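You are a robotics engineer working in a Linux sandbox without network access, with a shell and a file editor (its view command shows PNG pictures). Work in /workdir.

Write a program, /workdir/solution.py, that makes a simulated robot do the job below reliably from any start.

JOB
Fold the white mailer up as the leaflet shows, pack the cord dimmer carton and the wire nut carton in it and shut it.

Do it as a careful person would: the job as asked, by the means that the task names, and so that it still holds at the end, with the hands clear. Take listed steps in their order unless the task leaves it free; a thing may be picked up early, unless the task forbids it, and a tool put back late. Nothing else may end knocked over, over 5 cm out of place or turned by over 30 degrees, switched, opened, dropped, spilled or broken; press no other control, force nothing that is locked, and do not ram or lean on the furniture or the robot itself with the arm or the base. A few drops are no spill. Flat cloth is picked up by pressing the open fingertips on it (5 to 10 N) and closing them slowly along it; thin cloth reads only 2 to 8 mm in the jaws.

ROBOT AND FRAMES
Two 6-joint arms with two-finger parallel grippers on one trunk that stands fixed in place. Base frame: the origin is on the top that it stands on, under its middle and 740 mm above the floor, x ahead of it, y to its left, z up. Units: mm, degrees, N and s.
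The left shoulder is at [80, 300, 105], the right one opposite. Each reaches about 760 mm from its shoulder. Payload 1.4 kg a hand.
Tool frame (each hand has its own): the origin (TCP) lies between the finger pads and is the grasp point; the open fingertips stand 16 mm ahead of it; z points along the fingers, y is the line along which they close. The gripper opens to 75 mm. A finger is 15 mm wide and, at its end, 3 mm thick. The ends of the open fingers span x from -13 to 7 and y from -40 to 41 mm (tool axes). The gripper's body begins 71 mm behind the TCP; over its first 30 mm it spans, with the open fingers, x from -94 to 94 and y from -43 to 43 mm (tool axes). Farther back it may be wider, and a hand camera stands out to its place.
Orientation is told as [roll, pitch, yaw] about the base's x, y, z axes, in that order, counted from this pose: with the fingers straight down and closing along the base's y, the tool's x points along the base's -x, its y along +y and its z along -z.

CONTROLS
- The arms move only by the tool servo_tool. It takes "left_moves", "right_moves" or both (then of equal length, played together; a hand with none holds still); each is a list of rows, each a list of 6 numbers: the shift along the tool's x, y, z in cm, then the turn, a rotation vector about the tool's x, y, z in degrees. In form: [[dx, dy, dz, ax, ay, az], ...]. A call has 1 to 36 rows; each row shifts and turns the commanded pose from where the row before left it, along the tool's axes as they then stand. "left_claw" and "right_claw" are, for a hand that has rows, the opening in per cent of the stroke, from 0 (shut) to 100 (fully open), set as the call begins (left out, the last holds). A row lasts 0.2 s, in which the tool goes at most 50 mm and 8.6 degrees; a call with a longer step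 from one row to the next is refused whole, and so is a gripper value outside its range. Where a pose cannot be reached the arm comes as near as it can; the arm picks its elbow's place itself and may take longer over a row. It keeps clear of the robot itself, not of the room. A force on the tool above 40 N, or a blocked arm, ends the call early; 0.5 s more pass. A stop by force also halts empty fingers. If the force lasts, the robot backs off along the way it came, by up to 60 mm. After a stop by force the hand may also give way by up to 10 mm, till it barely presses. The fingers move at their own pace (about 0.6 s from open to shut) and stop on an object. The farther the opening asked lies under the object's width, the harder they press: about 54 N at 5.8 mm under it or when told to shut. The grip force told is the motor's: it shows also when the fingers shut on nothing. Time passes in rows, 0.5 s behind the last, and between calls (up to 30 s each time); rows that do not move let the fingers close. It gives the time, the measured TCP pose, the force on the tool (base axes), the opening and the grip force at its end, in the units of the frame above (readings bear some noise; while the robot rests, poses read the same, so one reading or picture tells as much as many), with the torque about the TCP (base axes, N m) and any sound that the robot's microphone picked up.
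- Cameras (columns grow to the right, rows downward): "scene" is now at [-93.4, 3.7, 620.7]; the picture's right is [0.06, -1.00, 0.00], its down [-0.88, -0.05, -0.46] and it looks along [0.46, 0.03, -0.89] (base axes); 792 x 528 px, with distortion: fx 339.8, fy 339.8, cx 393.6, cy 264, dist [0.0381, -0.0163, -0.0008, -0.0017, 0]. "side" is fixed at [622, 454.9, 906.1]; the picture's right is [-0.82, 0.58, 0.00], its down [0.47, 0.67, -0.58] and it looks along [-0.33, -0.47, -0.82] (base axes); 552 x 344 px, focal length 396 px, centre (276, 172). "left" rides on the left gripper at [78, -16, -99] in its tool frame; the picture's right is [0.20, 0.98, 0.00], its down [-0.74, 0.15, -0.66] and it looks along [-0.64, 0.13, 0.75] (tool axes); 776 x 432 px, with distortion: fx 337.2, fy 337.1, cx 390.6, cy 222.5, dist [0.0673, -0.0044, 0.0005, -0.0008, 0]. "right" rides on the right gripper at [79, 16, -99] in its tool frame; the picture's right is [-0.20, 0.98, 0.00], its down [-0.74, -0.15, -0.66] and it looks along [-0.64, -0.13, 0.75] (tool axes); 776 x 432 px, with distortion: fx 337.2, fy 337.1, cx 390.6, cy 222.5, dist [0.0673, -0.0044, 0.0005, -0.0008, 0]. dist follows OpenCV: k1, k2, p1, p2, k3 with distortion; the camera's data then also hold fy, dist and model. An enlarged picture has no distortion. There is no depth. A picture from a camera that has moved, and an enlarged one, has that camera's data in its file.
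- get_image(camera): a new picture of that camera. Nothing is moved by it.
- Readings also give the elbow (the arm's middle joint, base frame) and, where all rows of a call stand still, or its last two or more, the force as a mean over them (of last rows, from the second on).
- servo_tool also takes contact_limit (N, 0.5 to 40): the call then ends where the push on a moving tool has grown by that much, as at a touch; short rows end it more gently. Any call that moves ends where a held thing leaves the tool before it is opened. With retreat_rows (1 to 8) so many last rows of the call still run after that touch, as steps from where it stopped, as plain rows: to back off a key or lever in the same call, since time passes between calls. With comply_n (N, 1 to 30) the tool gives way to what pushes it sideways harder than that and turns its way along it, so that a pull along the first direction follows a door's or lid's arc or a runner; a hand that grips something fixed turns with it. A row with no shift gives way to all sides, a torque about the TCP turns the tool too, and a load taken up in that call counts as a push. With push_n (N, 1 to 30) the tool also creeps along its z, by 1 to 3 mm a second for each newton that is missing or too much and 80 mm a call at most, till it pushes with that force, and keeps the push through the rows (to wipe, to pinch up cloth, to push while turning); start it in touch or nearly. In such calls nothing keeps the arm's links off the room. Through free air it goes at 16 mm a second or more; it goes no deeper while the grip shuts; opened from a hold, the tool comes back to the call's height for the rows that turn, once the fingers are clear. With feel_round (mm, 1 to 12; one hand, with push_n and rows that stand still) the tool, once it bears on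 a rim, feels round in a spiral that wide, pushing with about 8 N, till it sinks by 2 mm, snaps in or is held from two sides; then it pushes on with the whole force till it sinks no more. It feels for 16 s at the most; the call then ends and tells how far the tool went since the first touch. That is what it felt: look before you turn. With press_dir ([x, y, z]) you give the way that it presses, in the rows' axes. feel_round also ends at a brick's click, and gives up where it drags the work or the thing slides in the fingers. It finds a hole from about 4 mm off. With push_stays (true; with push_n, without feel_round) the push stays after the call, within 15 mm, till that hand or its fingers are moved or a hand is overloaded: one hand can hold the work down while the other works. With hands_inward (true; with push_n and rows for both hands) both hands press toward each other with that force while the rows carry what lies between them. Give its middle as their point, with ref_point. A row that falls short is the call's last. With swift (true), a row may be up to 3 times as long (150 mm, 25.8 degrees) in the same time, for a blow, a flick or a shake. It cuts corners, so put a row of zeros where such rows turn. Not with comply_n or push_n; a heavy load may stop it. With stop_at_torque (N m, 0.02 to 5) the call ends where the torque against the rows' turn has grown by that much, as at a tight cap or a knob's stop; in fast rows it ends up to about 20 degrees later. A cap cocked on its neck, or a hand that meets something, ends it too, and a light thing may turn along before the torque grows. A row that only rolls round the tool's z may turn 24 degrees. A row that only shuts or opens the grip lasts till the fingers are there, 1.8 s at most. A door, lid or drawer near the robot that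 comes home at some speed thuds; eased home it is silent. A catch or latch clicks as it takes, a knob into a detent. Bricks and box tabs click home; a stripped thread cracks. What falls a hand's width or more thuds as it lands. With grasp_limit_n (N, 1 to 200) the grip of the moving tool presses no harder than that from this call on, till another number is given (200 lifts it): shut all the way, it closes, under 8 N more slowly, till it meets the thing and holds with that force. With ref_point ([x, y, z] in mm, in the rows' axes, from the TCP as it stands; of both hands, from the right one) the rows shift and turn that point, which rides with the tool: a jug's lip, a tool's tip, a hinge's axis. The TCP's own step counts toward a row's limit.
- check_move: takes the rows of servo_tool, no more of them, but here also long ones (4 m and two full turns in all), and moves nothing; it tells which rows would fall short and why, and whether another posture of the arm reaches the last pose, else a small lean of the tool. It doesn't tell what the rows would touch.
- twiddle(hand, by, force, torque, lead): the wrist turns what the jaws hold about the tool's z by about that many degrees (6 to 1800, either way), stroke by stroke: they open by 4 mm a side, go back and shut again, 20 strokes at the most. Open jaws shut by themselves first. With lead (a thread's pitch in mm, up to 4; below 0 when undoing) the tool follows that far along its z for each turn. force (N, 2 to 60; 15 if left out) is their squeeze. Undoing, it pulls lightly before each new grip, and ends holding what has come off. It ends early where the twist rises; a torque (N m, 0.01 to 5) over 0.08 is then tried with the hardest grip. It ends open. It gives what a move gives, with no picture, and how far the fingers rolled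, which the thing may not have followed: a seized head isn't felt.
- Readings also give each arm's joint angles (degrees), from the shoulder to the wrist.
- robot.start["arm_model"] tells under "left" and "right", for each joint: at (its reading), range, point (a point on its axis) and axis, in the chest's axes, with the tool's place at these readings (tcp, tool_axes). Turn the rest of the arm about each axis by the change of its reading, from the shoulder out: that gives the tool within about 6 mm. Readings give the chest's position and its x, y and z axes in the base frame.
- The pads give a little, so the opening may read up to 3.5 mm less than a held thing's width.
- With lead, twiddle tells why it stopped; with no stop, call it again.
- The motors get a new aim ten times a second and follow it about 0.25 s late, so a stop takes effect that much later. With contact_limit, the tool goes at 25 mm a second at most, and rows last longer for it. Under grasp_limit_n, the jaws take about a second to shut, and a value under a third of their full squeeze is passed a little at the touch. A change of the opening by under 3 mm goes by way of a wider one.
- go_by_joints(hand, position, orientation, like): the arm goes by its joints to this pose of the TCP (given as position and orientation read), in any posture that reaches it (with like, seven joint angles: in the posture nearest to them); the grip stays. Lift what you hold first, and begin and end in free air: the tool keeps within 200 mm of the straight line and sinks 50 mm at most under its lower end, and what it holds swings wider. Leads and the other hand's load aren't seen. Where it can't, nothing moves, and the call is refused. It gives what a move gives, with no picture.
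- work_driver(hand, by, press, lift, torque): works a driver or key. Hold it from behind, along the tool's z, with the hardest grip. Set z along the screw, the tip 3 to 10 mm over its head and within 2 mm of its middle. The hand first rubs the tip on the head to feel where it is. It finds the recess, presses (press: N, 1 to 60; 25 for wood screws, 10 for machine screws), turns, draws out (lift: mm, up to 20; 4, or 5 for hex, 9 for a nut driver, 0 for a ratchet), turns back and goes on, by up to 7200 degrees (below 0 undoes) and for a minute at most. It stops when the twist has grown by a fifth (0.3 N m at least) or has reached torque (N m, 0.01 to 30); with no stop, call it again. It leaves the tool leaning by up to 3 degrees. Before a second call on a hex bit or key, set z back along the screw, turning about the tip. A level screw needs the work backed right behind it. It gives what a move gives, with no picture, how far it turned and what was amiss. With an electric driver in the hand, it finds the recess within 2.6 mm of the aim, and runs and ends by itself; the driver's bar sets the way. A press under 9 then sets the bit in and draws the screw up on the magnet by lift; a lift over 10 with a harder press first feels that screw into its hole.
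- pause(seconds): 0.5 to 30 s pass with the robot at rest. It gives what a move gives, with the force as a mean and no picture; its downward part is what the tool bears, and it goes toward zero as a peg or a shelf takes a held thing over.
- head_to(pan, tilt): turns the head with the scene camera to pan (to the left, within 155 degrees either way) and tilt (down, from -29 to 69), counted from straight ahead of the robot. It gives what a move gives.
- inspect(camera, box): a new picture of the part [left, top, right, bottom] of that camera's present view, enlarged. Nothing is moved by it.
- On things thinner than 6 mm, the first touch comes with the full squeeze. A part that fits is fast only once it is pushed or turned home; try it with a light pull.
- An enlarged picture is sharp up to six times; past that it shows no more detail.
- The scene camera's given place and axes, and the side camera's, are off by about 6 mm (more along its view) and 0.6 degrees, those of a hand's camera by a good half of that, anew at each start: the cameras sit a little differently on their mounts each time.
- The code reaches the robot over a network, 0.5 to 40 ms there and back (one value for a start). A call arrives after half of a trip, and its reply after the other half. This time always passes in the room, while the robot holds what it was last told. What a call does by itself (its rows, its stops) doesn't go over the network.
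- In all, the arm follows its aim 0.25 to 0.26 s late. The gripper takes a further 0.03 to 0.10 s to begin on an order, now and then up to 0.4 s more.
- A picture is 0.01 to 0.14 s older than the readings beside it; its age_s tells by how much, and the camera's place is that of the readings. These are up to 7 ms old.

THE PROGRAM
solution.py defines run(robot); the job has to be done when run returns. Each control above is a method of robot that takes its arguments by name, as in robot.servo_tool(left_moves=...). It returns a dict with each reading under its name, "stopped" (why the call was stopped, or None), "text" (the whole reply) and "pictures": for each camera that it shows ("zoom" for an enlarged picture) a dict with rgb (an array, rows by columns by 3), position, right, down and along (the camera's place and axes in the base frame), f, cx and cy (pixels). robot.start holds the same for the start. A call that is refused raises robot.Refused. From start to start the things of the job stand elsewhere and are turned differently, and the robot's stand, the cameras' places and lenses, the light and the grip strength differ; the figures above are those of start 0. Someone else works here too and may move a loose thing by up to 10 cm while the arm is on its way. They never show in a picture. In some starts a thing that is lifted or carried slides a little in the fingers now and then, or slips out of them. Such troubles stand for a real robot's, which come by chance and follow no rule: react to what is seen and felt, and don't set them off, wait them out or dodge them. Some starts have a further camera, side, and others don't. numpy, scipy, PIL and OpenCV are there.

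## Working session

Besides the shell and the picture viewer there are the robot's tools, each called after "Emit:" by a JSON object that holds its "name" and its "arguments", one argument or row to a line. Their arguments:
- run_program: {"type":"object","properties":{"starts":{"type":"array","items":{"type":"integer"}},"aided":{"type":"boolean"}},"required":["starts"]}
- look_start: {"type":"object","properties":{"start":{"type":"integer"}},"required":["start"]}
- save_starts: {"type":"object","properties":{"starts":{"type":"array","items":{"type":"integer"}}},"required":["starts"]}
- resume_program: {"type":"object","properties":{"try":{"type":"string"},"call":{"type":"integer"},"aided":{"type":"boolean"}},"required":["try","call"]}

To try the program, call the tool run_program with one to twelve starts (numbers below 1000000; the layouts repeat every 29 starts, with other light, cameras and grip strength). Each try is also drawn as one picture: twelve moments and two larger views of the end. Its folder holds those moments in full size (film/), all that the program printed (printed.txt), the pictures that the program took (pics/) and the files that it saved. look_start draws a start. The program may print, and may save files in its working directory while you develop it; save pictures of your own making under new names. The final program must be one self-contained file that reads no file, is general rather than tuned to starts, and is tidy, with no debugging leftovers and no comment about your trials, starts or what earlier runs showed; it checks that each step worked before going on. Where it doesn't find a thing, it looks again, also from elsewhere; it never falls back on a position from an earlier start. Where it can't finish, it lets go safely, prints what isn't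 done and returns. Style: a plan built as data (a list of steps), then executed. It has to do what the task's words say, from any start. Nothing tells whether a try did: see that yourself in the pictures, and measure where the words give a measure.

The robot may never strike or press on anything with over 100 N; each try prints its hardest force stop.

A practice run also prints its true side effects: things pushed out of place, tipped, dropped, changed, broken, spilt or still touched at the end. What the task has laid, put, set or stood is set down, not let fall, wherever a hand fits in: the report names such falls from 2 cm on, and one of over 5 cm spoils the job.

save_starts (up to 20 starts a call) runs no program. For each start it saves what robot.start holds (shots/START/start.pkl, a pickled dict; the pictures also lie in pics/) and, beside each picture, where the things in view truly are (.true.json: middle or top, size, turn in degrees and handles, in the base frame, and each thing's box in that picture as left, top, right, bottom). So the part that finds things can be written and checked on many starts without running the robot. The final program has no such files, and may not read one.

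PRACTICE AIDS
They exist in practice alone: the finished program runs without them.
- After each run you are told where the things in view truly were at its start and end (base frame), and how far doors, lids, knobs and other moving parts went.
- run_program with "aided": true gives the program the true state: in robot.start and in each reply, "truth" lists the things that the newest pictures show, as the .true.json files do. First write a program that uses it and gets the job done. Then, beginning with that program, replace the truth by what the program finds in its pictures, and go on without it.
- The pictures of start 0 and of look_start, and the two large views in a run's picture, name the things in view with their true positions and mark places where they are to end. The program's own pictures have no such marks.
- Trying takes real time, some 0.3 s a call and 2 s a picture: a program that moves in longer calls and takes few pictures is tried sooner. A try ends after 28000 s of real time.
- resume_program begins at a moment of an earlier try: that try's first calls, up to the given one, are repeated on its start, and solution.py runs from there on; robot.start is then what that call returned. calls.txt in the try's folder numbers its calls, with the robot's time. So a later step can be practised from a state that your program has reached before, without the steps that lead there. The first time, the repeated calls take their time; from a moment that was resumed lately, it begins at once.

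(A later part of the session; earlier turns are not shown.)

Emit:
{"name": "run_program", "arguments": {
  "starts": [200,201,202,203,204,205,206,207,208,209,210,211]
}}

```text
start 200: the program ran to its end; ended at 745 s after 413 calls; force stops 0; side effects: none; picture: runs/086_start200/film.png
truly, at the start (base frame, mm): white mailer middle [217.0, 127.0, 2.0], turned 105.0 degrees; cord dimmer carton middle [159.0, 532.0, 9.0], turned 47.0 degrees; white mailer inside top [213.0, 126.0, 3.0], turned 105.0 degrees; wire nut carton middle [200.0, -116.0, 9.0], turned 110.0 degrees; white mailer right front ear middle [267.0, 252.0, 2.0], turned to -0.0 degrees (shut 90.0, open 0.0); white mailer front wall middle [296.0, 149.0, 2.0], turned to 0.0 degrees (shut 90.0, open 0.0); white mailer right outer wall middle [185.0, 243.0, 2.0], turned to -0.0 degrees (shut 90.0, open 0.0); white mailer right wall top middle [175.0, 276.0, 2.0], turned to -0.0 degrees (shut 90.0, open 0.0); white mailer right inner wall middle [166.0, 309.0, 2.0], turned to -0.0 degrees (shut 90.0, open 0.0); white mailer left front ear middle [324.0, 45.0, 2.0], turned to -0.0 degrees (shut 90.0, open 0.0); white mailer left inner wall middle [267.0, -55.0, 2.0], turned to -0.0 degrees (shut 90.0, open 0.0); white mailer right back ear middle [110.0, 209.0, 2.0], turned to 0.0 degrees (shut 90.0, open 0.0); white mailer left wall top middle [258.0, -22.0, 2.0], turned to -0.0 degrees (shut 90.0, open 0.0); white mailer left outer wall middle [249.0, 11.0, 2.0], turned to -0.0 degrees (shut 90.0, open 0.0); white mailer back wall middle [137.0, 105.0, 2.0], turned to -0.0 degrees (shut 90.0, open 0.0); white mailer left back ear middle [167.0, 2.0, 2.0], turned to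 0.0 degrees (shut 90.0, open 0.0)
truly, at the end (base frame, mm): white mailer middle [278.0, -8.0, 2.0], turned -93.0 degrees; cord dimmer carton middle [274.0, -7.0, 12.0], turned -93.0 degrees; white mailer inside top [282.0, -8.0, 3.0], turned -93.0 degrees; wire nut carton middle [276.0, -10.0, 30.0], turned 87.0 degrees; white mailer right wall top middle [274.0, -93.0, 64.0], turned to 94.8 degrees (shut 90.0, open 0.0); white mailer right outer wall middle [274.0, -96.0, 33.0], turned to 89.6 degrees (shut 90.0, open 0.0); white mailer left wall top middle [282.0, 77.0, 64.0], turned to 93.4 degrees (shut 90.0, open 0.0); white mailer right back ear middle [302.0, -94.0, 31.0], turned to 89.5 degrees (shut 90.0, open 0.0); white mailer right front ear middle [244.0, -92.0, 32.0], turned to 89.4 degrees (shut 90.0, open 0.0); white mailer right inner wall middle [274.0, -89.0, 33.0], turned to 84.5 degrees (shut 90.0, open 0.0); white mailer right lid wing middle [276.0, -85.0, 39.0], turned to 90.7 degrees (shut 90.0, open 0.0); white mailer left outer wall middle [282.0, 80.0, 33.0], turned to 89.6 degrees (shut 90.0, open 0.0); white mailer left front ear middle [251.0, 78.0, 32.0], turned to 89.4 degrees (shut 90.0, open 0.0); white mailer left inner wall middle [281.0, 73.0, 33.0], turned to 86.0 degrees (shut 90.0, open 0.0); white mailer left lid wing middle [283.0, 69.0, 39.0], turned to 90.4 degrees (shut 90.0, open 0.0); white mailer left back ear middle [310.0, 76.0, 31.0], turned to 89.5 degrees (shut 90.0, open 0.0)
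truly, parts that move: white mailer right front ear turns from 90 (shut) to 0 (open) degrees: -0 at the start, -44.4 to 148.6 on the way, 89.4 at the end; white mailer front wall turns from 90 (shut) to 0 (open) degrees: 0 at the start, -28.1 to 152.6 on the way, 87.7 at the end; white mailer right outer wall turns from 90 (shut) to 0 (open) degrees: -0 at the start, -3.8 to 90.4 on the way, 89.6 at the end; white mailer right wall top turns from 90 (shut) to 0 (open) degrees: -0 at the start, -0.6 to 99.4 on the way, 94.8 at the end; white mailer right inner wall turns from 90 (shut) to 0 (open) degrees: -0 at the start, -0 to 110.5 on the way, 84.5 at the end; white mailer left front ear turns from 90 (shut) to 0 (open) degrees: -0 at the start, -44.4 to 148.8 on the way, 89.4 at the end; white mailer left inner wall turns from 90 (shut) to 0 (open) degrees: -0 at the start, -0.1 to 112.1 on the way, 86 at the end; white mailer right back ear turns from 90 (shut) to 0 (open) degrees: 0 at the start, 0 to 150.6 on the way, 89.5 at the end
The mailer is folded, packed and shut.

start 201: the program ran to its end; ended at 754 s after 414 calls; force stops 0; side effects: none; picture: runs/086_start201/film.png
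truly, at the start (base frame, mm): white mailer middle [267.0, 138.0, 2.0], turned 82.0 degrees; cord dimmer carton middle [170.0, 648.0, 9.0], turned -107.0 degrees; white mailer inside top [263.0, 139.0, 3.0], turned 82.0 degrees; wire nut carton middle [123.0, -71.0, 9.0], turned 157.0 degrees; white mailer right front ear middle [362.0, 234.0, 2.0], turned to -0.0 degrees (shut 90.0, open 0.0); white mailer right inner wall middle [292.0, 326.0, 2.0], turned to -0.0 degrees (shut 90.0, open 0.0); white mailer right wall top middle [287.0, 292.0, 2.0], turned to -0.0 degrees (shut 90.0, open 0.0); white mailer right outer wall middle [283.0, 257.0, 2.0], turned to -0.0 degrees (shut 90.0, open 0.0); white mailer front wall middle [349.0, 128.0, 2.0], turned to 0.0 degrees (shut 90.0, open 0.0); white mailer right back ear middle [200.0, 256.0, 2.0], turned to 0.0 degrees (shut 90.0, open 0.0); white mailer back wall middle [184.0, 149.0, 2.0], turned to -0.0 degrees (shut 90.0, open 0.0); white mailer left front ear middle [334.0, 21.0, 2.0], turned to -0.0 degrees (shut 90.0, open 0.0); white mailer right lid wing middle [117.0, 259.0, 2.0], turned to 0.0 degrees (shut 90.0, open 0.0); white mailer left inner wall middle [242.0, -49.0, 2.0], turned to -0.0 degrees (shut 90.0, open 0.0); white mailer left outer wall middle [251.0, 19.0, 2.0], turned to -0.0 degrees (shut 90.0, open 0.0); white mailer left wall top middle [247.0, -15.0, 2.0], turned to -0.0 degrees (shut 90.0, open 0.0)
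truly, at the end (base frame, mm): white mailer middle [284.0, -3.0, 2.0], turned -89.0 degrees; cord dimmer carton middle [281.0, -6.0, 12.0], turned 91.0 degrees; white mailer inside top [288.0, -3.0, 3.0], turned -89.0 degrees; wire nut carton middle [282.0, -5.0, 30.0], turned -89.0 degrees; white mailer right wall top middle [285.0, -89.0, 64.0], turned to 94.5 degrees (shut 90.0, open 0.0); white mailer left wall top middle [283.0, 82.0, 64.0], turned to 91.4 degrees (shut 90.0, open 0.0); white mailer right outer wall middle [285.0, -92.0, 33.0], turned to 89.6 degrees (shut 90.0, open 0.0); white mailer right front ear middle [254.0, -89.0, 33.0], turned to 89.4 degrees (shut 90.0, open 0.0); white mailer left outer wall middle [282.0, 85.0, 33.0], turned to 89.6 degrees (shut 90.0, open 0.0); white mailer right inner wall middle [285.0, -85.0, 33.0], turned to 84.8 degrees (shut 90.0, open 0.0); white mailer right lid wing middle [286.0, -80.0, 39.0], turned to 91.1 degrees (shut 90.0, open 0.0); white mailer left front ear middle [252.0, 81.0, 33.0], turned to 89.4 degrees (shut 90.0, open 0.0); white mailer right back ear middle [313.0, -88.0, 31.0], turned to 89.5 degrees (shut 90.0, open 0.0); white mailer left inner wall middle [283.0, 78.0, 34.0], turned to 88.0 degrees (shut 90.0, open 0.0); white mailer left lid wing middle [284.0, 73.0, 39.0], turned to 90.4 degrees (shut 90.0, open 0.0); white mailer left back ear middle [311.0, 82.0, 31.0], turned to 89.5 degrees (shut 90.0, open 0.0)
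truly, parts that move: white mailer right front ear turns from 90 (shut) to 0 (open) degrees: -0 at the start, -45.6 to 148.9 on the way, 89.4 at the end; white mailer right inner wall turns from 90 (shut) to 0 (open) degrees: -0 at the start, -0.1 to 110.8 on the way, 84.8 at the end; white mailer right wall top turns from 90 (shut) to 0 (open) degrees: -0 at the start, -0.8 to 98.5 on the way, 94.5 at the end; white mailer right outer wall turns from 90 (shut) to 0 (open) degrees: -0 at the start, -3.7 to 90.4 on the way, 89.6 at the end; white mailer front wall turns from 90 (shut) to 0 (open) degrees: 0 at the start, -22.5 to 153 on the way, 86.5 at the end; white mailer right back ear turns from 90 (shut) to 0 (open) degrees: 0 at the start, 0 to 150.8 on the way, 89.5 at the end; white mailer back wall turns from 90 (shut) to 0 (open) degrees: -0 at the start, -0 to 138 on the way, 91.2 at the end; white mailer left front ear turns from 90 (shut) to 0 (open) degrees: -0 at the start, -45.6 to 148.3 on the way, 89.4 at the end
The mailer is folded, packed and shut.

start 202: the program ran to its end; ended at 743 s after 416 calls; force stops 0; side effects: none; picture: runs/086_start202/film.png
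truly, at the start (base frame, mm): white mailer middle [248.0, 207.0, 2.0], turned 58.0 degrees; cord dimmer carton middle [266.0, 563.0, 9.0], turned -130.0 degrees; white mailer inside top [244.0, 209.0, 3.0], turned 58.0 degrees; wire nut carton middle [136.0, -90.0, 9.0], turned -134.0 degrees; white mailer right front ear middle [374.0, 256.0, 2.0], turned to -0.0 degrees (shut 90.0, open 0.0); white mailer right wall top middle [329.0, 339.0, 2.0], turned to -0.0 degrees (shut 90.0, open 0.0); white mailer right inner wall middle [347.0, 368.0, 2.0], turned to -0.0 degrees (shut 90.0, open 0.0); white mailer right outer wall middle [311.0, 309.0, 2.0], turned to -0.0 degrees (shut 90.0, open 0.0); white mailer front wall middle [318.0, 164.0, 2.0], turned to 0.0 degrees (shut 90.0, open 0.0); white mailer right back ear middle [235.0, 342.0, 2.0], turned to 0.0 degrees (shut 90.0, open 0.0); white mailer back wall middle [177.0, 251.0, 2.0], turned to -0.0 degrees (shut 90.0, open 0.0); white mailer right lid wing middle [161.0, 379.0, 2.0], turned to 0.0 degrees (shut 90.0, open 0.0); white mailer left front ear middle [260.0, 73.0, 2.0], turned to -0.0 degrees (shut 90.0, open 0.0); white mailer left outer wall middle [184.0, 105.0, 2.0], turned to -0.0 degrees (shut 90.0, open 0.0); white mailer lid middle [108.0, 294.0, 2.0], turned to -0.0 degrees (shut 90.0, open 0.0); white mailer left back ear middle [122.0, 159.0, 2.0], turned to 0.0 degrees (shut 90.0, open 0.0)
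truly, at the end (base frame, mm): white mailer middle [300.0, -1.0, 2.0], turned -89.0 degrees; cord dimmer carton middle [299.0, 1.0, 12.0], turned 91.0 degrees; white mailer inside top [304.0, -1.0, 3.0], turned -89.0 degrees; wire nut carton middle [295.0, -2.0, 30.0], turned -90.0 degrees; white mailer right wall top middle [301.0, -87.0, 64.0], turned to 94.1 degrees (shut 90.0, open 0.0); white mailer left wall top middle [299.0, 84.0, 64.0], turned to 91.9 degrees (shut 90.0, open 0.0); white mailer right outer wall middle [301.0, -90.0, 33.0], turned to 89.6 degrees (shut 90.0, open 0.0); white mailer right front ear middle [271.0, -87.0, 32.0], turned to 89.4 degrees (shut 90.0, open 0.0); white mailer left outer wall middle [299.0, 87.0, 33.0], turned to 89.6 degrees (shut 90.0, open 0.0); white mailer left front ear middle [269.0, 83.0, 32.0], turned to 89.4 degrees (shut 90.0, open 0.0); white mailer right inner wall middle [301.0, -83.0, 33.0], turned to 85.2 degrees (shut 90.0, open 0.0); white mailer right lid wing middle [302.0, -78.0, 39.0], turned to 91.1 degrees (shut 90.0, open 0.0); white mailer left inner wall middle [299.0, 80.0, 34.0], turned to 87.5 degrees (shut 90.0, open 0.0); white mailer right back ear middle [329.0, -86.0, 31.0], turned to 89.5 degrees (shut 90.0, open 0.0); white mailer left lid wing middle [301.0, 75.0, 39.0], turned to 90.5 degrees (shut 90.0, open 0.0); white mailer left back ear middle [327.0, 84.0, 31.0], turned to 89.5 degrees (shut 90.0, open 0.0)
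truly, parts that move: white mailer right front ear turns from 90 (shut) to 0 (open) degrees: -0 at the start, -49.4 to 148.3 on the way, 89.4 at the end; white mailer right wall top turns from 90 (shut) to 0 (open) degrees: -0 at the start, -0.6 to 99 on the way, 94.1 at the end; white mailer right inner wall turns from 90 (shut) to 0 (open) degrees: -0 at the start, -0 to 111.7 on the way, 85.2 at the end; white mailer right outer wall turns from 90 (shut) to 0 (open) degrees: -0 at the start, -3.3 to 90.4 on the way, 89.6 at the end; white mailer front wall turns from 90 (shut) to 0 (open) degrees: 0 at the start, -22.7 to 154 on the way, 88 at the end; white mailer right back ear turns from 90 (shut) to 0 (open) degrees: 0 at the start, 0 to 152.9 on the way, 89.5 at the end; white mailer back wall turns from 90 (shut) to 0 (open) degrees: -0 at the start, -0 to 137.7 on the way, 91.2 at the end; white mailer right lid wing turns from 90 (shut) to 0 (open) degrees: 0 at the start, -1.7 to 172 on the way, 91.1 at the end
The mailer is folded, packed and shut.

start 203: the program ran to its end; ended at 726 s after 393 calls; force stops 0; side effects: none; picture: runs/086_start203/film.png
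truly, at the start (base frame, mm): white mailer middle [172.0, 8.0, 2.0], turned 101.0 degrees; cord dimmer carton middle [195.0, 359.0, 9.0], turned -64.0 degrees; white mailer inside top [168.0, 7.0, 3.0], turned 101.0 degrees; wire nut carton middle [300.0, -334.0, 9.0], turned -130.0 degrees; white mailer left inner wall middle [209.0, -177.0, 2.0], turned to -0.0 degrees (shut 90.0, open 0.0); white mailer right front ear middle [232.0, 129.0, 2.0], turned to -0.0 degrees (shut 90.0, open 0.0); white mailer left wall top middle [202.0, -144.0, 2.0], turned to -0.0 degrees (shut 90.0, open 0.0); white mailer left front ear middle [273.0, -82.0, 2.0], turned to -0.0 degrees (shut 90.0, open 0.0); white mailer left outer wall middle [195.0, -110.0, 2.0], turned to -0.0 degrees (shut 90.0, open 0.0); white mailer right inner wall middle [136.0, 193.0, 2.0], turned to -0.0 degrees (shut 90.0, open 0.0); white mailer right wall top middle [142.0, 160.0, 2.0], turned to -0.0 degrees (shut 90.0, open 0.0); white mailer right outer wall middle [149.0, 126.0, 2.0], turned to -0.0 degrees (shut 90.0, open 0.0); white mailer front wall middle [253.0, 24.0, 2.0], turned to 0.0 degrees (shut 90.0, open 0.0); white mailer left back ear middle [113.0, -113.0, 2.0], turned to 0.0 degrees (shut 90.0, open 0.0); white mailer right back ear middle [71.0, 98.0, 2.0], turned to 0.0 degrees (shut 90.0, open 0.0); white mailer left lid wing middle [30.0, -122.0, 2.0], turned to 0.0 degrees (shut 90.0, open 0.0)
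truly, at the end (base frame, mm): white mailer middle [289.0, 4.0, 2.0], turned -91.0 degrees; cord dimmer carton middle [285.0, 6.0, 12.0], turned -91.0 degrees; white mailer inside top [293.0, 4.0, 3.0], turned -91.0 degrees; wire nut carton middle [286.0, 5.0, 30.0], turned -91.0 degrees; white mailer left wall top middle [290.0, 89.0, 65.0], turned to 90.7 degrees (shut 90.0, open 0.0); white mailer right wall top middle [287.0, -81.0, 64.0], turned to 94.8 degrees (shut 90.0, open 0.0); white mailer left outer wall middle [290.0, 93.0, 33.0], turned to 89.6 degrees (shut 90.0, open 0.0); white mailer left front ear middle [260.0, 90.0, 33.0], turned to 89.4 degrees (shut 90.0, open 0.0); white mailer right outer wall middle [287.0, -84.0, 33.0], turned to 89.6 degrees (shut 90.0, open 0.0); white mailer left inner wall middle [290.0, 85.0, 34.0], turned to 88.7 degrees (shut 90.0, open 0.0); white mailer left lid wing middle [292.0, 81.0, 39.0], turned to 90.5 degrees (shut 90.0, open 0.0); white mailer right front ear middle [257.0, -80.0, 33.0], turned to 89.4 degrees (shut 90.0, open 0.0); white mailer left back ear middle [319.0, 89.0, 31.0], turned to 89.5 degrees (shut 90.0, open 0.0); white mailer right inner wall middle [287.0, -77.0, 33.0], turned to 84.6 degrees (shut 90.0, open 0.0); white mailer right lid wing middle [289.0, -72.0, 39.0], turned to 91.1 degrees (shut 90.0, open 0.0); white mailer right back ear middle [315.0, -82.0, 31.0], turned to 89.5 degrees (shut 90.0, open 0.0)
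truly, parts that move: white mailer left inner wall turns from 90 (shut) to 0 (open) degrees: -0 at the start, -0 to 111.9 on the way, 88.7 at the end; white mailer right front ear turns from 90 (shut) to 0 (open) degrees: -0 at the start, -46.7 to 148.7 on the way, 89.4 at the end; white mailer left wall top turns from 90 (shut) to 0 (open) degrees: -0 at the start, -0.8 to 98.8 on the way, 90.7 at the end; white mailer left front ear turns from 90 (shut) to 0 (open) degrees: -0 at the start, -46.7 to 148.7 on the way, 89.4 at the end; white mailer left outer wall turns from 90 (shut) to 0 (open) degrees: -0 at the start, -2 to 90.4 on the way, 89.6 at the end; white mailer right inner wall turns from 90 (shut) to 0 (open) degrees: -0 at the start, -0 to 111.1 on the way, 84.6 at the end; white mailer right wall top turns from 90 (shut) to 0 (open) degrees: -0 at the start, -0.6 to 98.9 on the way, 94.8 at the end; white mailer right outer wall turns from 90 (shut) to 0 (open) degrees: -0 at the start, -4.2 to 90.4 on the way, 89.6 at the end
The mailer is folded, packed and shut.

start 204: the program ran to its end; ended at 716 s after 387 calls; force stops 0; side effects: none; picture: runs/086_start204/film.png
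truly, at the start (base frame, mm): white mailer middle [296.0, 7.0, 2.0], turned 95.0 degrees; cord dimmer carton middle [250.0, 429.0, 9.0], turned 46.0 degrees; white mailer inside top [292.0, 7.0, 3.0], turned 95.0 degrees; wire nut carton middle [250.0, -322.0, 9.0], turned -56.0 degrees; white mailer left inner wall middle [314.0, -181.0, 2.0], turned to -0.0 degrees (shut 90.0, open 0.0); white mailer left wall top middle [311.0, -147.0, 2.0], turned to -0.0 degrees (shut 90.0, open 0.0); yellow t-shirt middle [50.0, 578.0, 35.0], its own corners (two of the hem, then the upper outer ends) [[77.0, 536.0, 1.0], [40.0, 576.0, 1.0], [77.0, 691.0, 1.0], [86.0, 608.0, 1.0]], the middle of its top edge [71.0, 610.0, 58.0], 16% lying open; white mailer left front ear middle [388.0, -92.0, 2.0], turned to -0.0 degrees (shut 90.0, open 0.0); white mailer left outer wall middle [308.0, -112.0, 2.0], turned to -0.0 degrees (shut 90.0, open 0.0); white mailer left back ear middle [225.0, -108.0, 2.0], turned to 0.0 degrees (shut 90.0, open 0.0); white mailer right inner wall middle [278.0, 195.0, 2.0], turned to -0.0 degrees (shut 90.0, open 0.0); white mailer front wall middle [378.0, 15.0, 2.0], turned to 0.0 degrees (shut 90.0, open 0.0); white mailer left lid wing middle [142.0, -108.0, 2.0], turned to 0.0 degrees (shut 90.0, open 0.0); white mailer right wall top middle [281.0, 161.0, 2.0], turned to -0.0 degrees (shut 90.0, open 0.0); white mailer back wall middle [213.0, -1.0, 2.0], turned to -0.0 degrees (shut 90.0, open 0.0); white mailer right outer wall middle [285.0, 127.0, 2.0], turned to -0.0 degrees (shut 90.0, open 0.0)
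truly, at the end (base frame, mm): white mailer middle [295.0, 3.0, 2.0], turned -89.0 degrees; cord dimmer carton middle [291.0, 4.0, 12.0], turned -89.0 degrees; white mailer inside top [299.0, 3.0, 3.0], turned -89.0 degrees; wire nut carton middle [292.0, 4.0, 30.0], turned 91.0 degrees; white mailer left wall top middle [294.0, 89.0, 64.0], turned to 91.1 degrees (shut 90.0, open 0.0); white mailer right wall top middle [296.0, -82.0, 64.0], turned to 94.6 degrees (shut 90.0, open 0.0); white mailer left outer wall middle [294.0, 92.0, 33.0], turned to 89.6 degrees (shut 90.0, open 0.0); white mailer left front ear middle [263.0, 88.0, 33.0], turned to 89.4 degrees (shut 90.0, open 0.0); white mailer right outer wall middle [296.0, -85.0, 33.0], turned to 89.6 degrees (shut 90.0, open 0.0); white mailer left inner wall middle [294.0, 85.0, 34.0], turned to 88.3 degrees (shut 90.0, open 0.0); white mailer right front ear middle [265.0, -82.0, 33.0], turned to 89.4 degrees (shut 90.0, open 0.0); white mailer left lid wing middle [296.0, 80.0, 39.0], turned to 90.3 degrees (shut 90.0, open 0.0); white mailer left back ear middle [322.0, 89.0, 31.0], turned to 89.5 degrees (shut 90.0, open 0.0); white mailer right inner wall middle [296.0, -78.0, 33.0], turned to 84.7 degrees (shut 90.0, open 0.0); white mailer right lid wing middle [297.0, -73.0, 39.0], turned to 91.0 degrees (shut 90.0, open 0.0); white mailer right back ear middle [324.0, -82.0, 31.0], turned to 89.5 degrees (shut 90.0, open 0.0)
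truly, parts that move: white mailer left inner wall turns from 90 (shut) to 0 (open) degrees: -0 at the start, -0 to 109.6 on the way, 88.3 at the end; white mailer left wall top turns from 90 (shut) to 0 (open) degrees: -0 at the start, -0.7 to 98.4 on the way, 91.1 at the end; white mailer left front ear turns from 90 (shut) to 0 (open) degrees: -0 at the start, -41.7 to 148.9 on the way, 89.4 at the end; white mailer left outer wall turns from 90 (shut) to 0 (open) degrees: -0 at the start, -1.4 to 90.4 on the way, 89.6 at the end; white mailer left back ear turns from 90 (shut) to 0 (open) degrees: 0 at the start, -0.1 to 146.6 on the way, 89.5 at the end; white mailer right inner wall turns from 90 (shut) to 0 (open) degrees: -0 at the start, -0 to 109.7 on the way, 84.7 at the end; white mailer front wall turns from 90 (shut) to 0 (open) degrees: 0 at the start, -25.2 to 152 on the way, 86.7 at the end; white mailer left lid wing turns from 90 (shut) to 0 (open) degrees: 0 at the start, -0.5 to 172 on the way, 90.3 at the end
The mailer is folded, packed and shut.

start 205: the program ran to its end; ended at 748 s after 410 calls; force stops 0; side effects: none; picture: runs/086_start205/film.png
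truly, at the start (base frame, mm): white mailer middle [205.0, 102.0, 2.0], turned 120.0 degrees; cord dimmer carton middle [257.0, 592.0, 9.0], turned -60.0 degrees; white mailer inside top [201.0, 100.0, 3.0], turned 120.0 degrees; wire nut carton middle [238.0, -100.0, 9.0], turned -57.0 degrees; white mailer right front ear middle [222.0, 235.0, 2.0], turned to -0.0 degrees (shut 90.0, open 0.0); white mailer front wall middle [276.0, 143.0, 2.0], turned to 0.0 degrees (shut 90.0, open 0.0); white mailer left front ear middle [329.0, 49.0, 2.0], turned to -0.0 degrees (shut 90.0, open 0.0); white mailer left inner wall middle [298.0, -62.0, 2.0], turned to -0.0 degrees (shut 90.0, open 0.0); white mailer right outer wall middle [145.0, 206.0, 2.0], turned to -0.0 degrees (shut 90.0, open 0.0); white mailer right wall top middle [128.0, 236.0, 2.0], turned to -0.0 degrees (shut 90.0, open 0.0); white mailer right inner wall middle [111.0, 265.0, 2.0], turned to -0.0 degrees (shut 90.0, open 0.0); white mailer left wall top middle [281.0, -33.0, 2.0], turned to -0.0 degrees (shut 90.0, open 0.0); white mailer left outer wall middle [264.0, -3.0, 2.0], turned to -0.0 degrees (shut 90.0, open 0.0); white mailer left back ear middle [187.0, -32.0, 2.0], turned to 0.0 degrees (shut 90.0, open 0.0); white mailer right back ear middle [80.0, 154.0, 2.0], turned to 0.0 degrees (shut 90.0, open 0.0); white mailer back wall middle [132.0, 60.0, 2.0], turned to -0.0 degrees (shut 90.0, open 0.0)
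truly, at the end (base frame, mm): white mailer middle [294.0, 1.0, 2.0], turned -90.0 degrees; cord dimmer carton middle [291.0, -2.0, 12.0], turned 90.0 degrees; white mailer inside top [298.0, 1.0, 3.0], turned -90.0 degrees; wire nut carton middle [290.0, 1.0, 30.0], turned 90.0 degrees; white mailer left wall top middle [294.0, 86.0, 64.0], turned to 91.9 degrees (shut 90.0, open 0.0); white mailer right wall top middle [294.0, -84.0, 64.0], turned to 94.8 degrees (shut 90.0, open 0.0); white mailer left outer wall middle [294.0, 90.0, 33.0], turned to 89.6 degrees (shut 90.0, open 0.0); white mailer left front ear middle [263.0, 86.0, 33.0], turned to 89.4 degrees (shut 90.0, open 0.0); white mailer right outer wall middle [294.0, -87.0, 33.0], turned to 89.6 degrees (shut 90.0, open 0.0); white mailer right front ear middle [263.0, -84.0, 33.0], turned to 89.4 degrees (shut 90.0, open 0.0); white mailer left inner wall middle [294.0, 83.0, 34.0], turned to 87.4 degrees (shut 90.0, open 0.0); white mailer left lid wing middle [296.0, 78.0, 40.0], turned to 90.5 degrees (shut 90.0, open 0.0); white mailer left back ear middle [323.0, 86.0, 31.0], turned to 89.5 degrees (shut 90.0, open 0.0); white mailer right inner wall middle [294.0, -80.0, 33.0], turned to 84.6 degrees (shut 90.0, open 0.0); white mailer right lid wing middle [296.0, -76.0, 40.0], turned to 90.6 degrees (shut 90.0, open 0.0); white mailer right back ear middle [323.0, -84.0, 31.0], turned to 89.5 degrees (shut 90.0, open 0.0)
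truly, parts that move: white mailer right front ear turns from 90 (shut) to 0 (open) degrees: -0 at the start, -35.9 to 148.8 on the way, 89.4 at the end; white mailer front wall turns from 90 (shut) to 0 (open) degrees: 0 at the start, -24.7 to 150.5 on the way, 86.1 at the end; white mailer left front ear turns from 90 (shut) to 0 (open) degrees: -0 at the start, -35.9 to 148.7 on the way, 89.4 at the end; white mailer left inner wall turns from 90 (shut) to 0 (open) degrees: -0 at the start, -0 to 112.6 on the way, 87.4 at the end; white mailer right outer wall turns from 90 (shut) to 0 (open) degrees: -0 at the start, -4.2 to 90.4 on the way, 89.6 at the end; white mailer right wall top turns from 90 (shut) to 0 (open) degrees: -0 at the start, -0.7 to 98.4 on the way, 94.8 at the end; white mailer right inner wall turns from 90 (shut) to 0 (open) degrees: -0 at the start, -0 to 110.8 on the way, 84.6 at the end; white mailer left wall top turns from 90 (shut) to 0 (open) degrees: -0 at the start, -0.8 to 98.8 on the way, 91.9 at the end
The mailer is folded, packed and shut.

start 206: the program ran to its end; ended at 1 s after 2 calls; force stops 0; side effects: none; picture: runs/086_start206/film.png
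truly, at the start (base frame, mm): white mailer middle [398.0, -248.0, 2.0], turned -4.0 degrees; cord dimmer carton middle [732.0, -126.0, 9.0], turned -37.0 degrees; white mailer inside top [398.0, -244.0, 3.0], turned -4.0 degrees; wire nut carton middle [155.0, -43.0, 9.0], turned 110.0 degrees; mailer leaflet middle [431.0, 191.0, 133.0], turned 13.0 degrees; white mailer front wall middle [393.0, -330.0, 2.0], turned to 0.0 degrees (shut 90.0, open 0.0); white mailer right front ear middle [500.0, -336.0, 2.0], turned to -0.0 degrees (shut 90.0, open 0.0); white mailer left front ear middle [286.0, -322.0, 2.0], turned to -0.0 degrees (shut 90.0, open 0.0); white mailer right outer wall middle [518.0, -255.0, 2.0], turned to -0.0 degrees (shut 90.0, open 0.0); white mailer back wall middle [404.0, -165.0, 2.0], turned to -0.0 degrees (shut 90.0, open 0.0); white mailer left outer wall middle [278.0, -240.0, 2.0], turned to -0.0 degrees (shut 90.0, open 0.0); white mailer right wall top middle [553.0, -258.0, 2.0], turned to -0.0 degrees (shut 90.0, open 0.0); white mailer left wall top middle [244.0, -238.0, 2.0], turned to -0.0 degrees (shut 90.0, open 0.0); white mailer right back ear middle [511.0, -173.0, 2.0], turned to 0.0 degrees (shut 90.0, open 0.0); white mailer left back ear middle [296.0, -159.0, 2.0], turned to 0.0 degrees (shut 90.0, open 0.0); white mailer right inner wall middle [587.0, -260.0, 2.0], turned to -0.0 degrees (shut 90.0, open 0.0)
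truly, at the end (base frame, mm): white mailer middle [398.0, -248.0, 2.0], turned -4.0 degrees; cord dimmer carton middle [732.0, -126.0, 9.0], turned -37.0 degrees; white mailer inside top [398.0, -244.0, 3.0], turned -4.0 degrees; wire nut carton middle [155.0, -43.0, 9.0], turned 110.0 degrees; mailer leaflet middle [431.0, 191.0, 133.0], turned 13.0 degrees; white mailer front wall middle [393.0, -330.0, 2.0], turned to 0.0 degrees (shut 90.0, open 0.0); white mailer right front ear middle [500.0, -336.0, 2.0], turned to -0.0 degrees (shut 90.0, open 0.0); white mailer left front ear middle [286.0, -322.0, 2.0], turned to -0.0 degrees (shut 90.0, open 0.0); white mailer right outer wall middle [518.0, -255.0, 2.0], turned to -0.0 degrees (shut 90.0, open 0.0); white mailer back wall middle [404.0, -165.0, 2.0], turned to -0.0 degrees (shut 90.0, open 0.0); white mailer left outer wall middle [278.0, -240.0, 2.0], turned to -0.0 degrees (shut 90.0, open 0.0); white mailer right wall top middle [553.0, -258.0, 2.0], turned to -0.0 degrees (shut 90.0, open 0.0); white mailer left wall top middle [244.0, -238.0, 2.0], turned to -0.0 degrees (shut 90.0, open 0.0); white mailer right back ear middle [511.0, -173.0, 2.0], turned to 0.0 degrees (shut 90.0, open 0.0); white mailer left back ear middle [296.0, -159.0, 2.0], turned to 0.0 degrees (shut 90.0, open 0.0); white mailer right inner wall middle [587.0, -260.0, 2.0], turned to -0.0 degrees (shut 90.0, open 0.0)
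truly, parts that move: white mailer front wall turns from 90 (shut) to 0 (open) degrees: 0 at the start, 0 to 0 on the way, 0 at the end; white mailer right front ear turns from 90 (shut) to 0 (open) degrees: -0 at the start, -0 to -0 on the way, -0 at the end; white mailer left front ear turns from 90 (shut) to 0 (open) degrees: -0 at the start, -0 to -0 on the way, -0 at the end; white mailer right outer wall turns from 90 (shut) to 0 (open) degrees: -0 at the start, -0 to -0 on the way, -0 at the end; white mailer back wall turns from 90 (shut) to 0 (open) degrees: -0 at the start, -0 to -0 on the way, -0 at the end; white mailer left outer wall turns from 90 (shut) to 0 (open) degrees: -0 at the start, -0 to -0 on the way, -0 at the end; white mailer right wall top turns from 90 (shut) to 0 (open) degrees: -0 at the start, -0 to -0 on the way, -0 at the end; white mailer left wall top turns from 90 (shut) to 0 (open) degrees: -0 at the start, -0 to -0 on the way, -0 at the end
Stopped: the mailer does not lie where both hands can work on it.
Not done: find the flat mailer; check the arms against the cameras; survey the table; make room by the cord dimmer carton; make room by the wire nut carton; draw the blank between the hands; check the arms at the place of work; break the crease of the front wall; raise the front wall and the back wall; turn the box round; stand the front wall upright; fold the left back ear in; fold the left front ear in; fold the right back ear in; fold the right front ear in; roll the left side wall in; roll the right side wall in; pack the cord dimmer carton; pack the wire nut carton; crease the wings of the lid; fold the left wing square; fold the right wing square; fold the flap; shut the lid.

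start 207: the program ran to its end; ended at 737 s after 409 calls; force stops 0; side effects: none; picture: runs/086_start207/film.png
truly, at the start (base frame, mm): white mailer middle [190.0, 166.0, 2.0], turned 101.0 degrees; cord dimmer carton middle [276.0, 486.0, 9.0], turned 127.0 degrees; white mailer inside top [186.0, 165.0, 3.0], turned 101.0 degrees; wire nut carton middle [237.0, -121.0, 9.0], turned -156.0 degrees; white mailer right inner wall middle [155.0, 351.0, 2.0], turned to -0.0 degrees (shut 90.0, open 0.0); yellow t-shirt middle [0.0, 728.0, 35.0], its own corners (two of the hem, then the upper outer ends) [[27.0, 686.0, 1.0], [-10.0, 726.0, 1.0], [27.0, 841.0, 1.0], [36.0, 758.0, 1.0]], the middle of its top edge [21.0, 760.0, 58.0], 16% lying open; white mailer right wall top middle [162.0, 318.0, 2.0], turned to -0.0 degrees (shut 90.0, open 0.0); white mailer right outer wall middle [168.0, 284.0, 2.0], turned to -0.0 degrees (shut 90.0, open 0.0); white mailer right front ear middle [251.0, 286.0, 2.0], turned to -0.0 degrees (shut 90.0, open 0.0); white mailer right back ear middle [90.0, 256.0, 2.0], turned to 0.0 degrees (shut 90.0, open 0.0); white mailer left inner wall middle [225.0, -20.0, 2.0], turned to -0.0 degrees (shut 90.0, open 0.0); white mailer right lid wing middle [10.0, 234.0, 2.0], turned to 0.0 degrees (shut 90.0, open 0.0); white mailer left wall top middle [219.0, 13.0, 2.0], turned to -0.0 degrees (shut 90.0, open 0.0); white mailer front wall middle [272.0, 181.0, 2.0], turned to 0.0 degrees (shut 90.0, open 0.0); white mailer left front ear middle [290.0, 75.0, 2.0], turned to -0.0 degrees (shut 90.0, open 0.0); white mailer left outer wall middle [213.0, 48.0, 2.0], turned to -0.0 degrees (shut 90.0,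 open 0.0)
truly, at the end (base frame, mm): white mailer middle [293.0, 9.0, 2.0], turned -90.0 degrees; cord dimmer carton middle [291.0, 6.0, 12.0], turned 89.0 degrees; white mailer inside top [297.0, 9.0, 3.0], turned -90.0 degrees; wire nut carton middle [291.0, 8.0, 30.0], turned 90.0 degrees; white mailer left wall top middle [293.0, 94.0, 65.0], turned to 90.0 degrees (shut 90.0, open 0.0); white mailer right wall top middle [293.0, -77.0, 65.0], turned to 90.9 degrees (shut 90.0, open 0.0); white mailer left outer wall middle [293.0, 97.0, 33.0], turned to 89.6 degrees (shut 90.0, open 0.0); white mailer left front ear middle [263.0, 94.0, 33.0], turned to 89.4 degrees (shut 90.0, open 0.0); white mailer right outer wall middle [293.0, -80.0, 33.0], turned to 89.6 degrees (shut 90.0, open 0.0); white mailer left inner wall middle [293.0, 90.0, 34.0], turned to 89.4 degrees (shut 90.0, open 0.0); white mailer right front ear middle [262.0, -76.0, 33.0], turned to 89.4 degrees (shut 90.0, open 0.0); white mailer left lid wing middle [295.0, 85.0, 39.0], turned to 90.5 degrees (shut 90.0, open 0.0); white mailer right inner wall middle [293.0, -73.0, 34.0], turned to 88.4 degrees (shut 90.0, open 0.0); white mailer left back ear middle [322.0, 94.0, 31.0], turned to 89.5 degrees (shut 90.0, open 0.0); white mailer right lid wing middle [294.0, -68.0, 39.0], turned to 90.0 degrees (shut 90.0, open 0.0); white mailer right back ear middle [321.0, -77.0, 31.0], turned to 89.5 degrees (shut 90.0, open 0.0)
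truly, parts that move: white mailer right inner wall turns from 90 (shut) to 0 (open) degrees: -0 at the start, -0 to 112.4 on the way, 88.4 at the end; white mailer right wall top turns from 90 (shut) to 0 (open) degrees: -0 at the start, -0.7 to 99 on the way, 90.9 at the end; white mailer right outer wall turns from 90 (shut) to 0 (open) degrees: -0 at the start, -2.4 to 90.4 on the way, 89.6 at the end; white mailer right front ear turns from 90 (shut) to 0 (open) degrees: -0 at the start, -44.7 to 148.2 on the way, 89.4 at the end; white mailer right back ear turns from 90 (shut) to 0 (open) degrees: 0 at the start, -0.2 to 148.8 on the way, 89.5 at the end; white mailer left inner wall turns from 90 (shut) to 0 (open) degrees: -0 at the start, -0 to 109.7 on the way, 89.4 at the end; white mailer right lid wing turns from 90 (shut) to 0 (open) degrees: 0 at the start, -1.3 to 172 on the way, 90 at the end; white mailer left wall top turns from 90 (shut) to 0 (open) degrees: -0 at the start, -0.9 to 98.7 on the way, 90 at the end
The mailer is folded, packed and shut.

start 208: the program ran to its end; ended at 768 s after 446 calls; force stops 0; side effects: none; picture: runs/086_start208/film.png
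truly, at the start (base frame, mm): white mailer middle [183.0, 28.0, 2.0], turned 68.0 degrees; cord dimmer carton middle [253.0, 387.0, 9.0], turned 160.0 degrees; white mailer inside top [179.0, 29.0, 3.0], turned 68.0 degrees; wire nut carton middle [284.0, -208.0, 9.0], turned 105.0 degrees; white mailer right inner wall middle [253.0, 203.0, 2.0], turned to -0.0 degrees (shut 90.0, open 0.0); white mailer right wall top middle [241.0, 171.0, 2.0], turned to -0.0 degrees (shut 90.0, open 0.0); white mailer right front ear middle [299.0, 97.0, 2.0], turned to -0.0 degrees (shut 90.0, open 0.0); white mailer right outer wall middle [228.0, 139.0, 2.0], turned to -0.0 degrees (shut 90.0, open 0.0); white mailer left front ear middle [218.0, -102.0, 2.0], turned to -0.0 degrees (shut 90.0, open 0.0); white mailer right back ear middle [147.0, 158.0, 2.0], turned to 0.0 degrees (shut 90.0, open 0.0); white mailer left inner wall middle [112.0, -147.0, 2.0], turned to -0.0 degrees (shut 90.0, open 0.0); white mailer front wall middle [259.0, -3.0, 2.0], turned to 0.0 degrees (shut 90.0, open 0.0); white mailer left wall top middle [125.0, -116.0, 2.0], turned to -0.0 degrees (shut 90.0, open 0.0); white mailer left outer wall middle [138.0, -83.0, 2.0], turned to -0.0 degrees (shut 90.0, open 0.0); white mailer right lid wing middle [68.0, 182.0, 2.0], turned to 0.0 degrees (shut 90.0, open 0.0); white mailer back wall middle [106.0, 59.0, 2.0], turned to -0.0 degrees (shut 90.0, open 0.0)
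truly, at the end (base frame, mm): white mailer middle [286.0, -2.0, 2.0], turned -90.0 degrees; cord dimmer carton middle [281.0, -2.0, 12.0], turned 91.0 degrees; white mailer inside top [290.0, -2.0, 3.0], turned -90.0 degrees; wire nut carton middle [282.0, -3.0, 30.0], turned 90.0 degrees; white mailer right wall top middle [286.0, -87.0, 64.0], turned to 94.9 degrees (shut 90.0, open 0.0); white mailer left wall top middle [285.0, 84.0, 65.0], turned to 90.5 degrees (shut 90.0, open 0.0); white mailer right outer wall middle [286.0, -90.0, 33.0], turned to 89.6 degrees (shut 90.0, open 0.0); white mailer right front ear middle [255.0, -87.0, 33.0], turned to 89.4 degrees (shut 90.0, open 0.0); white mailer left outer wall middle [285.0, 87.0, 33.0], turned to 89.6 degrees (shut 90.0, open 0.0); white mailer right inner wall middle [286.0, -83.0, 33.0], turned to 84.4 degrees (shut 90.0, open 0.0); white mailer left front ear middle [255.0, 83.0, 33.0], turned to 89.4 degrees (shut 90.0, open 0.0); white mailer right lid wing middle [288.0, -78.0, 39.0], turned to 91.1 degrees (shut 90.0, open 0.0); white mailer right back ear middle [314.0, -87.0, 31.0], turned to 89.5 degrees (shut 90.0, open 0.0); white mailer left inner wall middle [285.0, 80.0, 34.0], turned to 88.8 degrees (shut 90.0, open 0.0); white mailer left lid wing middle [288.0, 75.0, 39.0], turned to 90.5 degrees (shut 90.0, open 0.0); white mailer left back ear middle [314.0, 84.0, 31.0], turned to 89.5 degrees (shut 90.0, open 0.0)
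truly, parts that move: white mailer right inner wall turns from 90 (shut) to 0 (open) degrees: -0 at the start, -0 to 110.2 on the way, 84.4 at the end; white mailer right wall top turns from 90 (shut) to 0 (open) degrees: -0 at the start, -0.6 to 98.5 on the way, 94.9 at the end; white mailer right front ear turns from 90 (shut) to 0 (open) degrees: -0 at the start, -45.6 to 148.3 on the way, 89.4 at the end; white mailer right outer wall turns from 90 (shut) to 0 (open) degrees: -0 at the start, -1.6 to 90.4 on the way, 89.6 at the end; white mailer left front ear turns from 90 (shut) to 0 (open) degrees: -0 at the start, -45.6 to 148.8 on the way, 89.4 at the end; white mailer right back ear turns from 90 (shut) to 0 (open) degrees: 0 at the start, -0.2 to 150.8 on the way, 89.5 at the end; white mailer left inner wall turns from 90 (shut) to 0 (open) degrees: -0 at the start, -0.1 to 110 on the way, 88.8 at the end; white mailer front wall turns from 90 (shut) to 0 (open) degrees: 0 at the start, -20.7 to 153 on the way, 86.8 at the end
draw the blank between the hands: the blank does not follow the fingers; trying again
pack the cord dimmer carton: stopped in row 1 (left hand): the force on the tool changed by as much as was asked; the commanded pose now lies on the row's line, as far along as the tool got; trying again
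The mailer is folded, packed and shut.

start 209: the program ran to its end; ended at 749 s after 408 calls; force stops 0; side effects: none; picture: runs/086_start209/film.png
truly, at the start (base frame, mm): white mailer middle [203.0, 211.0, 2.0], turned 65.0 degrees; cord dimmer carton middle [197.0, 614.0, 9.0], turned -37.0 degrees; white mailer inside top [199.0, 213.0, 3.0], turned 65.0 degrees; wire nut carton middle [231.0, -83.0, 9.0], turned -51.0 degrees; white mailer right front ear middle [323.0, 273.0, 2.0], turned to -0.0 degrees (shut 90.0, open 0.0); white mailer right wall top middle [269.0, 351.0, 2.0], turned to -0.0 degrees (shut 90.0, open 0.0); white mailer right inner wall middle [284.0, 382.0, 2.0], turned to -0.0 degrees (shut 90.0, open 0.0); white mailer right outer wall middle [254.0, 320.0, 2.0], turned to -0.0 degrees (shut 90.0, open 0.0); white mailer front wall middle [278.0, 176.0, 2.0], turned to 0.0 degrees (shut 90.0, open 0.0); white mailer right back ear middle [175.0, 343.0, 2.0], turned to 0.0 degrees (shut 90.0, open 0.0); white mailer back wall middle [128.0, 247.0, 2.0], turned to -0.0 degrees (shut 90.0, open 0.0); white mailer left front ear middle [231.0, 79.0, 2.0], turned to -0.0 degrees (shut 90.0, open 0.0); white mailer right lid wing middle [97.0, 372.0, 2.0], turned to 0.0 degrees (shut 90.0, open 0.0); white mailer left outer wall middle [152.0, 103.0, 2.0], turned to -0.0 degrees (shut 90.0, open 0.0); white mailer lid middle [54.0, 282.0, 2.0], turned to -0.0 degrees (shut 90.0, open 0.0); white mailer left wall top middle [137.0, 71.0, 2.0], turned to -0.0 degrees (shut 90.0, open 0.0)
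truly, at the end (base frame, mm): white mailer middle [271.0, -4.0, 2.0], turned -89.0 degrees; cord dimmer carton middle [268.0, -2.0, 12.0], turned -88.0 degrees; white mailer inside top [275.0, -4.0, 3.0], turned -89.0 degrees; wire nut carton middle [268.0, -7.0, 30.0], turned 92.0 degrees; white mailer right wall top middle [273.0, -90.0, 64.0], turned to 94.8 degrees (shut 90.0, open 0.0); white mailer left wall top middle [270.0, 81.0, 64.0], turned to 91.7 degrees (shut 90.0, open 0.0); white mailer right outer wall middle [273.0, -93.0, 33.0], turned to 89.6 degrees (shut 90.0, open 0.0); white mailer left outer wall middle [270.0, 84.0, 33.0], turned to 89.6 degrees (shut 90.0, open 0.0); white mailer right front ear middle [242.0, -90.0, 33.0], turned to 89.4 degrees (shut 90.0, open 0.0); white mailer right inner wall middle [273.0, -86.0, 33.0], turned to 84.5 degrees (shut 90.0, open 0.0); white mailer right back ear middle [301.0, -89.0, 31.0], turned to 89.5 degrees (shut 90.0, open 0.0); white mailer right lid wing middle [274.0, -81.0, 39.0], turned to 90.3 degrees (shut 90.0, open 0.0); white mailer left back ear middle [298.0, 81.0, 31.0], turned to 89.5 degrees (shut 90.0, open 0.0); white mailer left front ear middle [239.0, 80.0, 33.0], turned to 89.4 degrees (shut 90.0, open 0.0); white mailer left inner wall middle [270.0, 77.0, 34.0], turned to 87.7 degrees (shut 90.0, open 0.0); white mailer left lid wing middle [272.0, 72.0, 39.0], turned to 91.0 degrees (shut 90.0, open 0.0)
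truly, parts that move: white mailer right front ear turns from 90 (shut) to 0 (open) degrees: -0 at the start, -35.8 to 148.8 on the way, 89.4 at the end; white mailer right wall top turns from 90 (shut) to 0 (open) degrees: -0 at the start, -0.7 to 98.8 on the way, 94.8 at the end; white mailer right inner wall turns from 90 (shut) to 0 (open) degrees: -0 at the start, -0 to 110.4 on the way, 84.5 at the end; white mailer right outer wall turns from 90 (shut) to 0 (open) degrees: -0 at the start, -4 to 90.4 on the way, 89.6 at the end; white mailer front wall turns from 90 (shut) to 0 (open) degrees: 0 at the start, -24 to 150.5 on the way, 85.9 at the end; white mailer right back ear turns from 90 (shut) to 0 (open) degrees: 0 at the start, 0 to 153.1 on the way, 89.5 at the end; white mailer back wall turns from 90 (shut) to 0 (open) degrees: -0 at the start, -0.3 to 138.1 on the way, 91.2 at the end; white mailer left front ear turns from 90 (shut) to 0 (open) degrees: -0 at the start, -35.8 to 148.5 on the way, 89.4 at the end
The mailer is folded, packed and shut.

start 210: the program ran to its end; ended at 775 s after 429 calls; force stops 0; side effects: none; picture: runs/086_start210/film.png
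truly, at the start (base frame, mm): white mailer middle [182.0, 76.0, 2.0], turned 110.0 degrees; cord dimmer carton middle [128.0, 428.0, 9.0], turned 136.0 degrees; white mailer inside top [178.0, 75.0, 3.0], turned 110.0 degrees; wire nut carton middle [297.0, -189.0, 9.0], turned -60.0 degrees; yellow t-shirt middle [0.0, 628.0, 35.0], its own corners (two of the hem, then the upper outer ends) [[27.0, 586.0, 1.0], [-10.0, 626.0, 1.0], [27.0, 741.0, 1.0], [36.0, 658.0, 1.0]], the middle of its top edge [21.0, 660.0, 58.0], 16% lying open; white mailer left inner wall middle [246.0, -101.0, 2.0], turned to -0.0 degrees (shut 90.0, open 0.0); white mailer left wall top middle [234.0, -69.0, 2.0], turned to -0.0 degrees (shut 90.0, open 0.0); white mailer right inner wall middle [119.0, 254.0, 2.0], turned to -0.0 degrees (shut 90.0, open 0.0); white link lead middle [52.0, 875.0, 3.0]; blue link lead middle [-48.0, 850.0, 2.0]; white mailer left outer wall middle [223.0, -37.0, 2.0], turned to -0.0 degrees (shut 90.0, open 0.0); white mailer left front ear middle [295.0, 3.0, 2.0], turned to -0.0 degrees (shut 90.0, open 0.0); white mailer right wall top middle [130.0, 222.0, 2.0], turned to -0.0 degrees (shut 90.0, open 0.0); white mailer left back ear middle [142.0, -52.0, 2.0], turned to 0.0 degrees (shut 90.0, open 0.0); white mailer right outer wall middle [142.0, 189.0, 2.0], turned to -0.0 degrees (shut 90.0, open 0.0); white mailer right front ear middle [223.0, 205.0, 2.0], turned to -0.0 degrees (shut 90.0, open 0.0)
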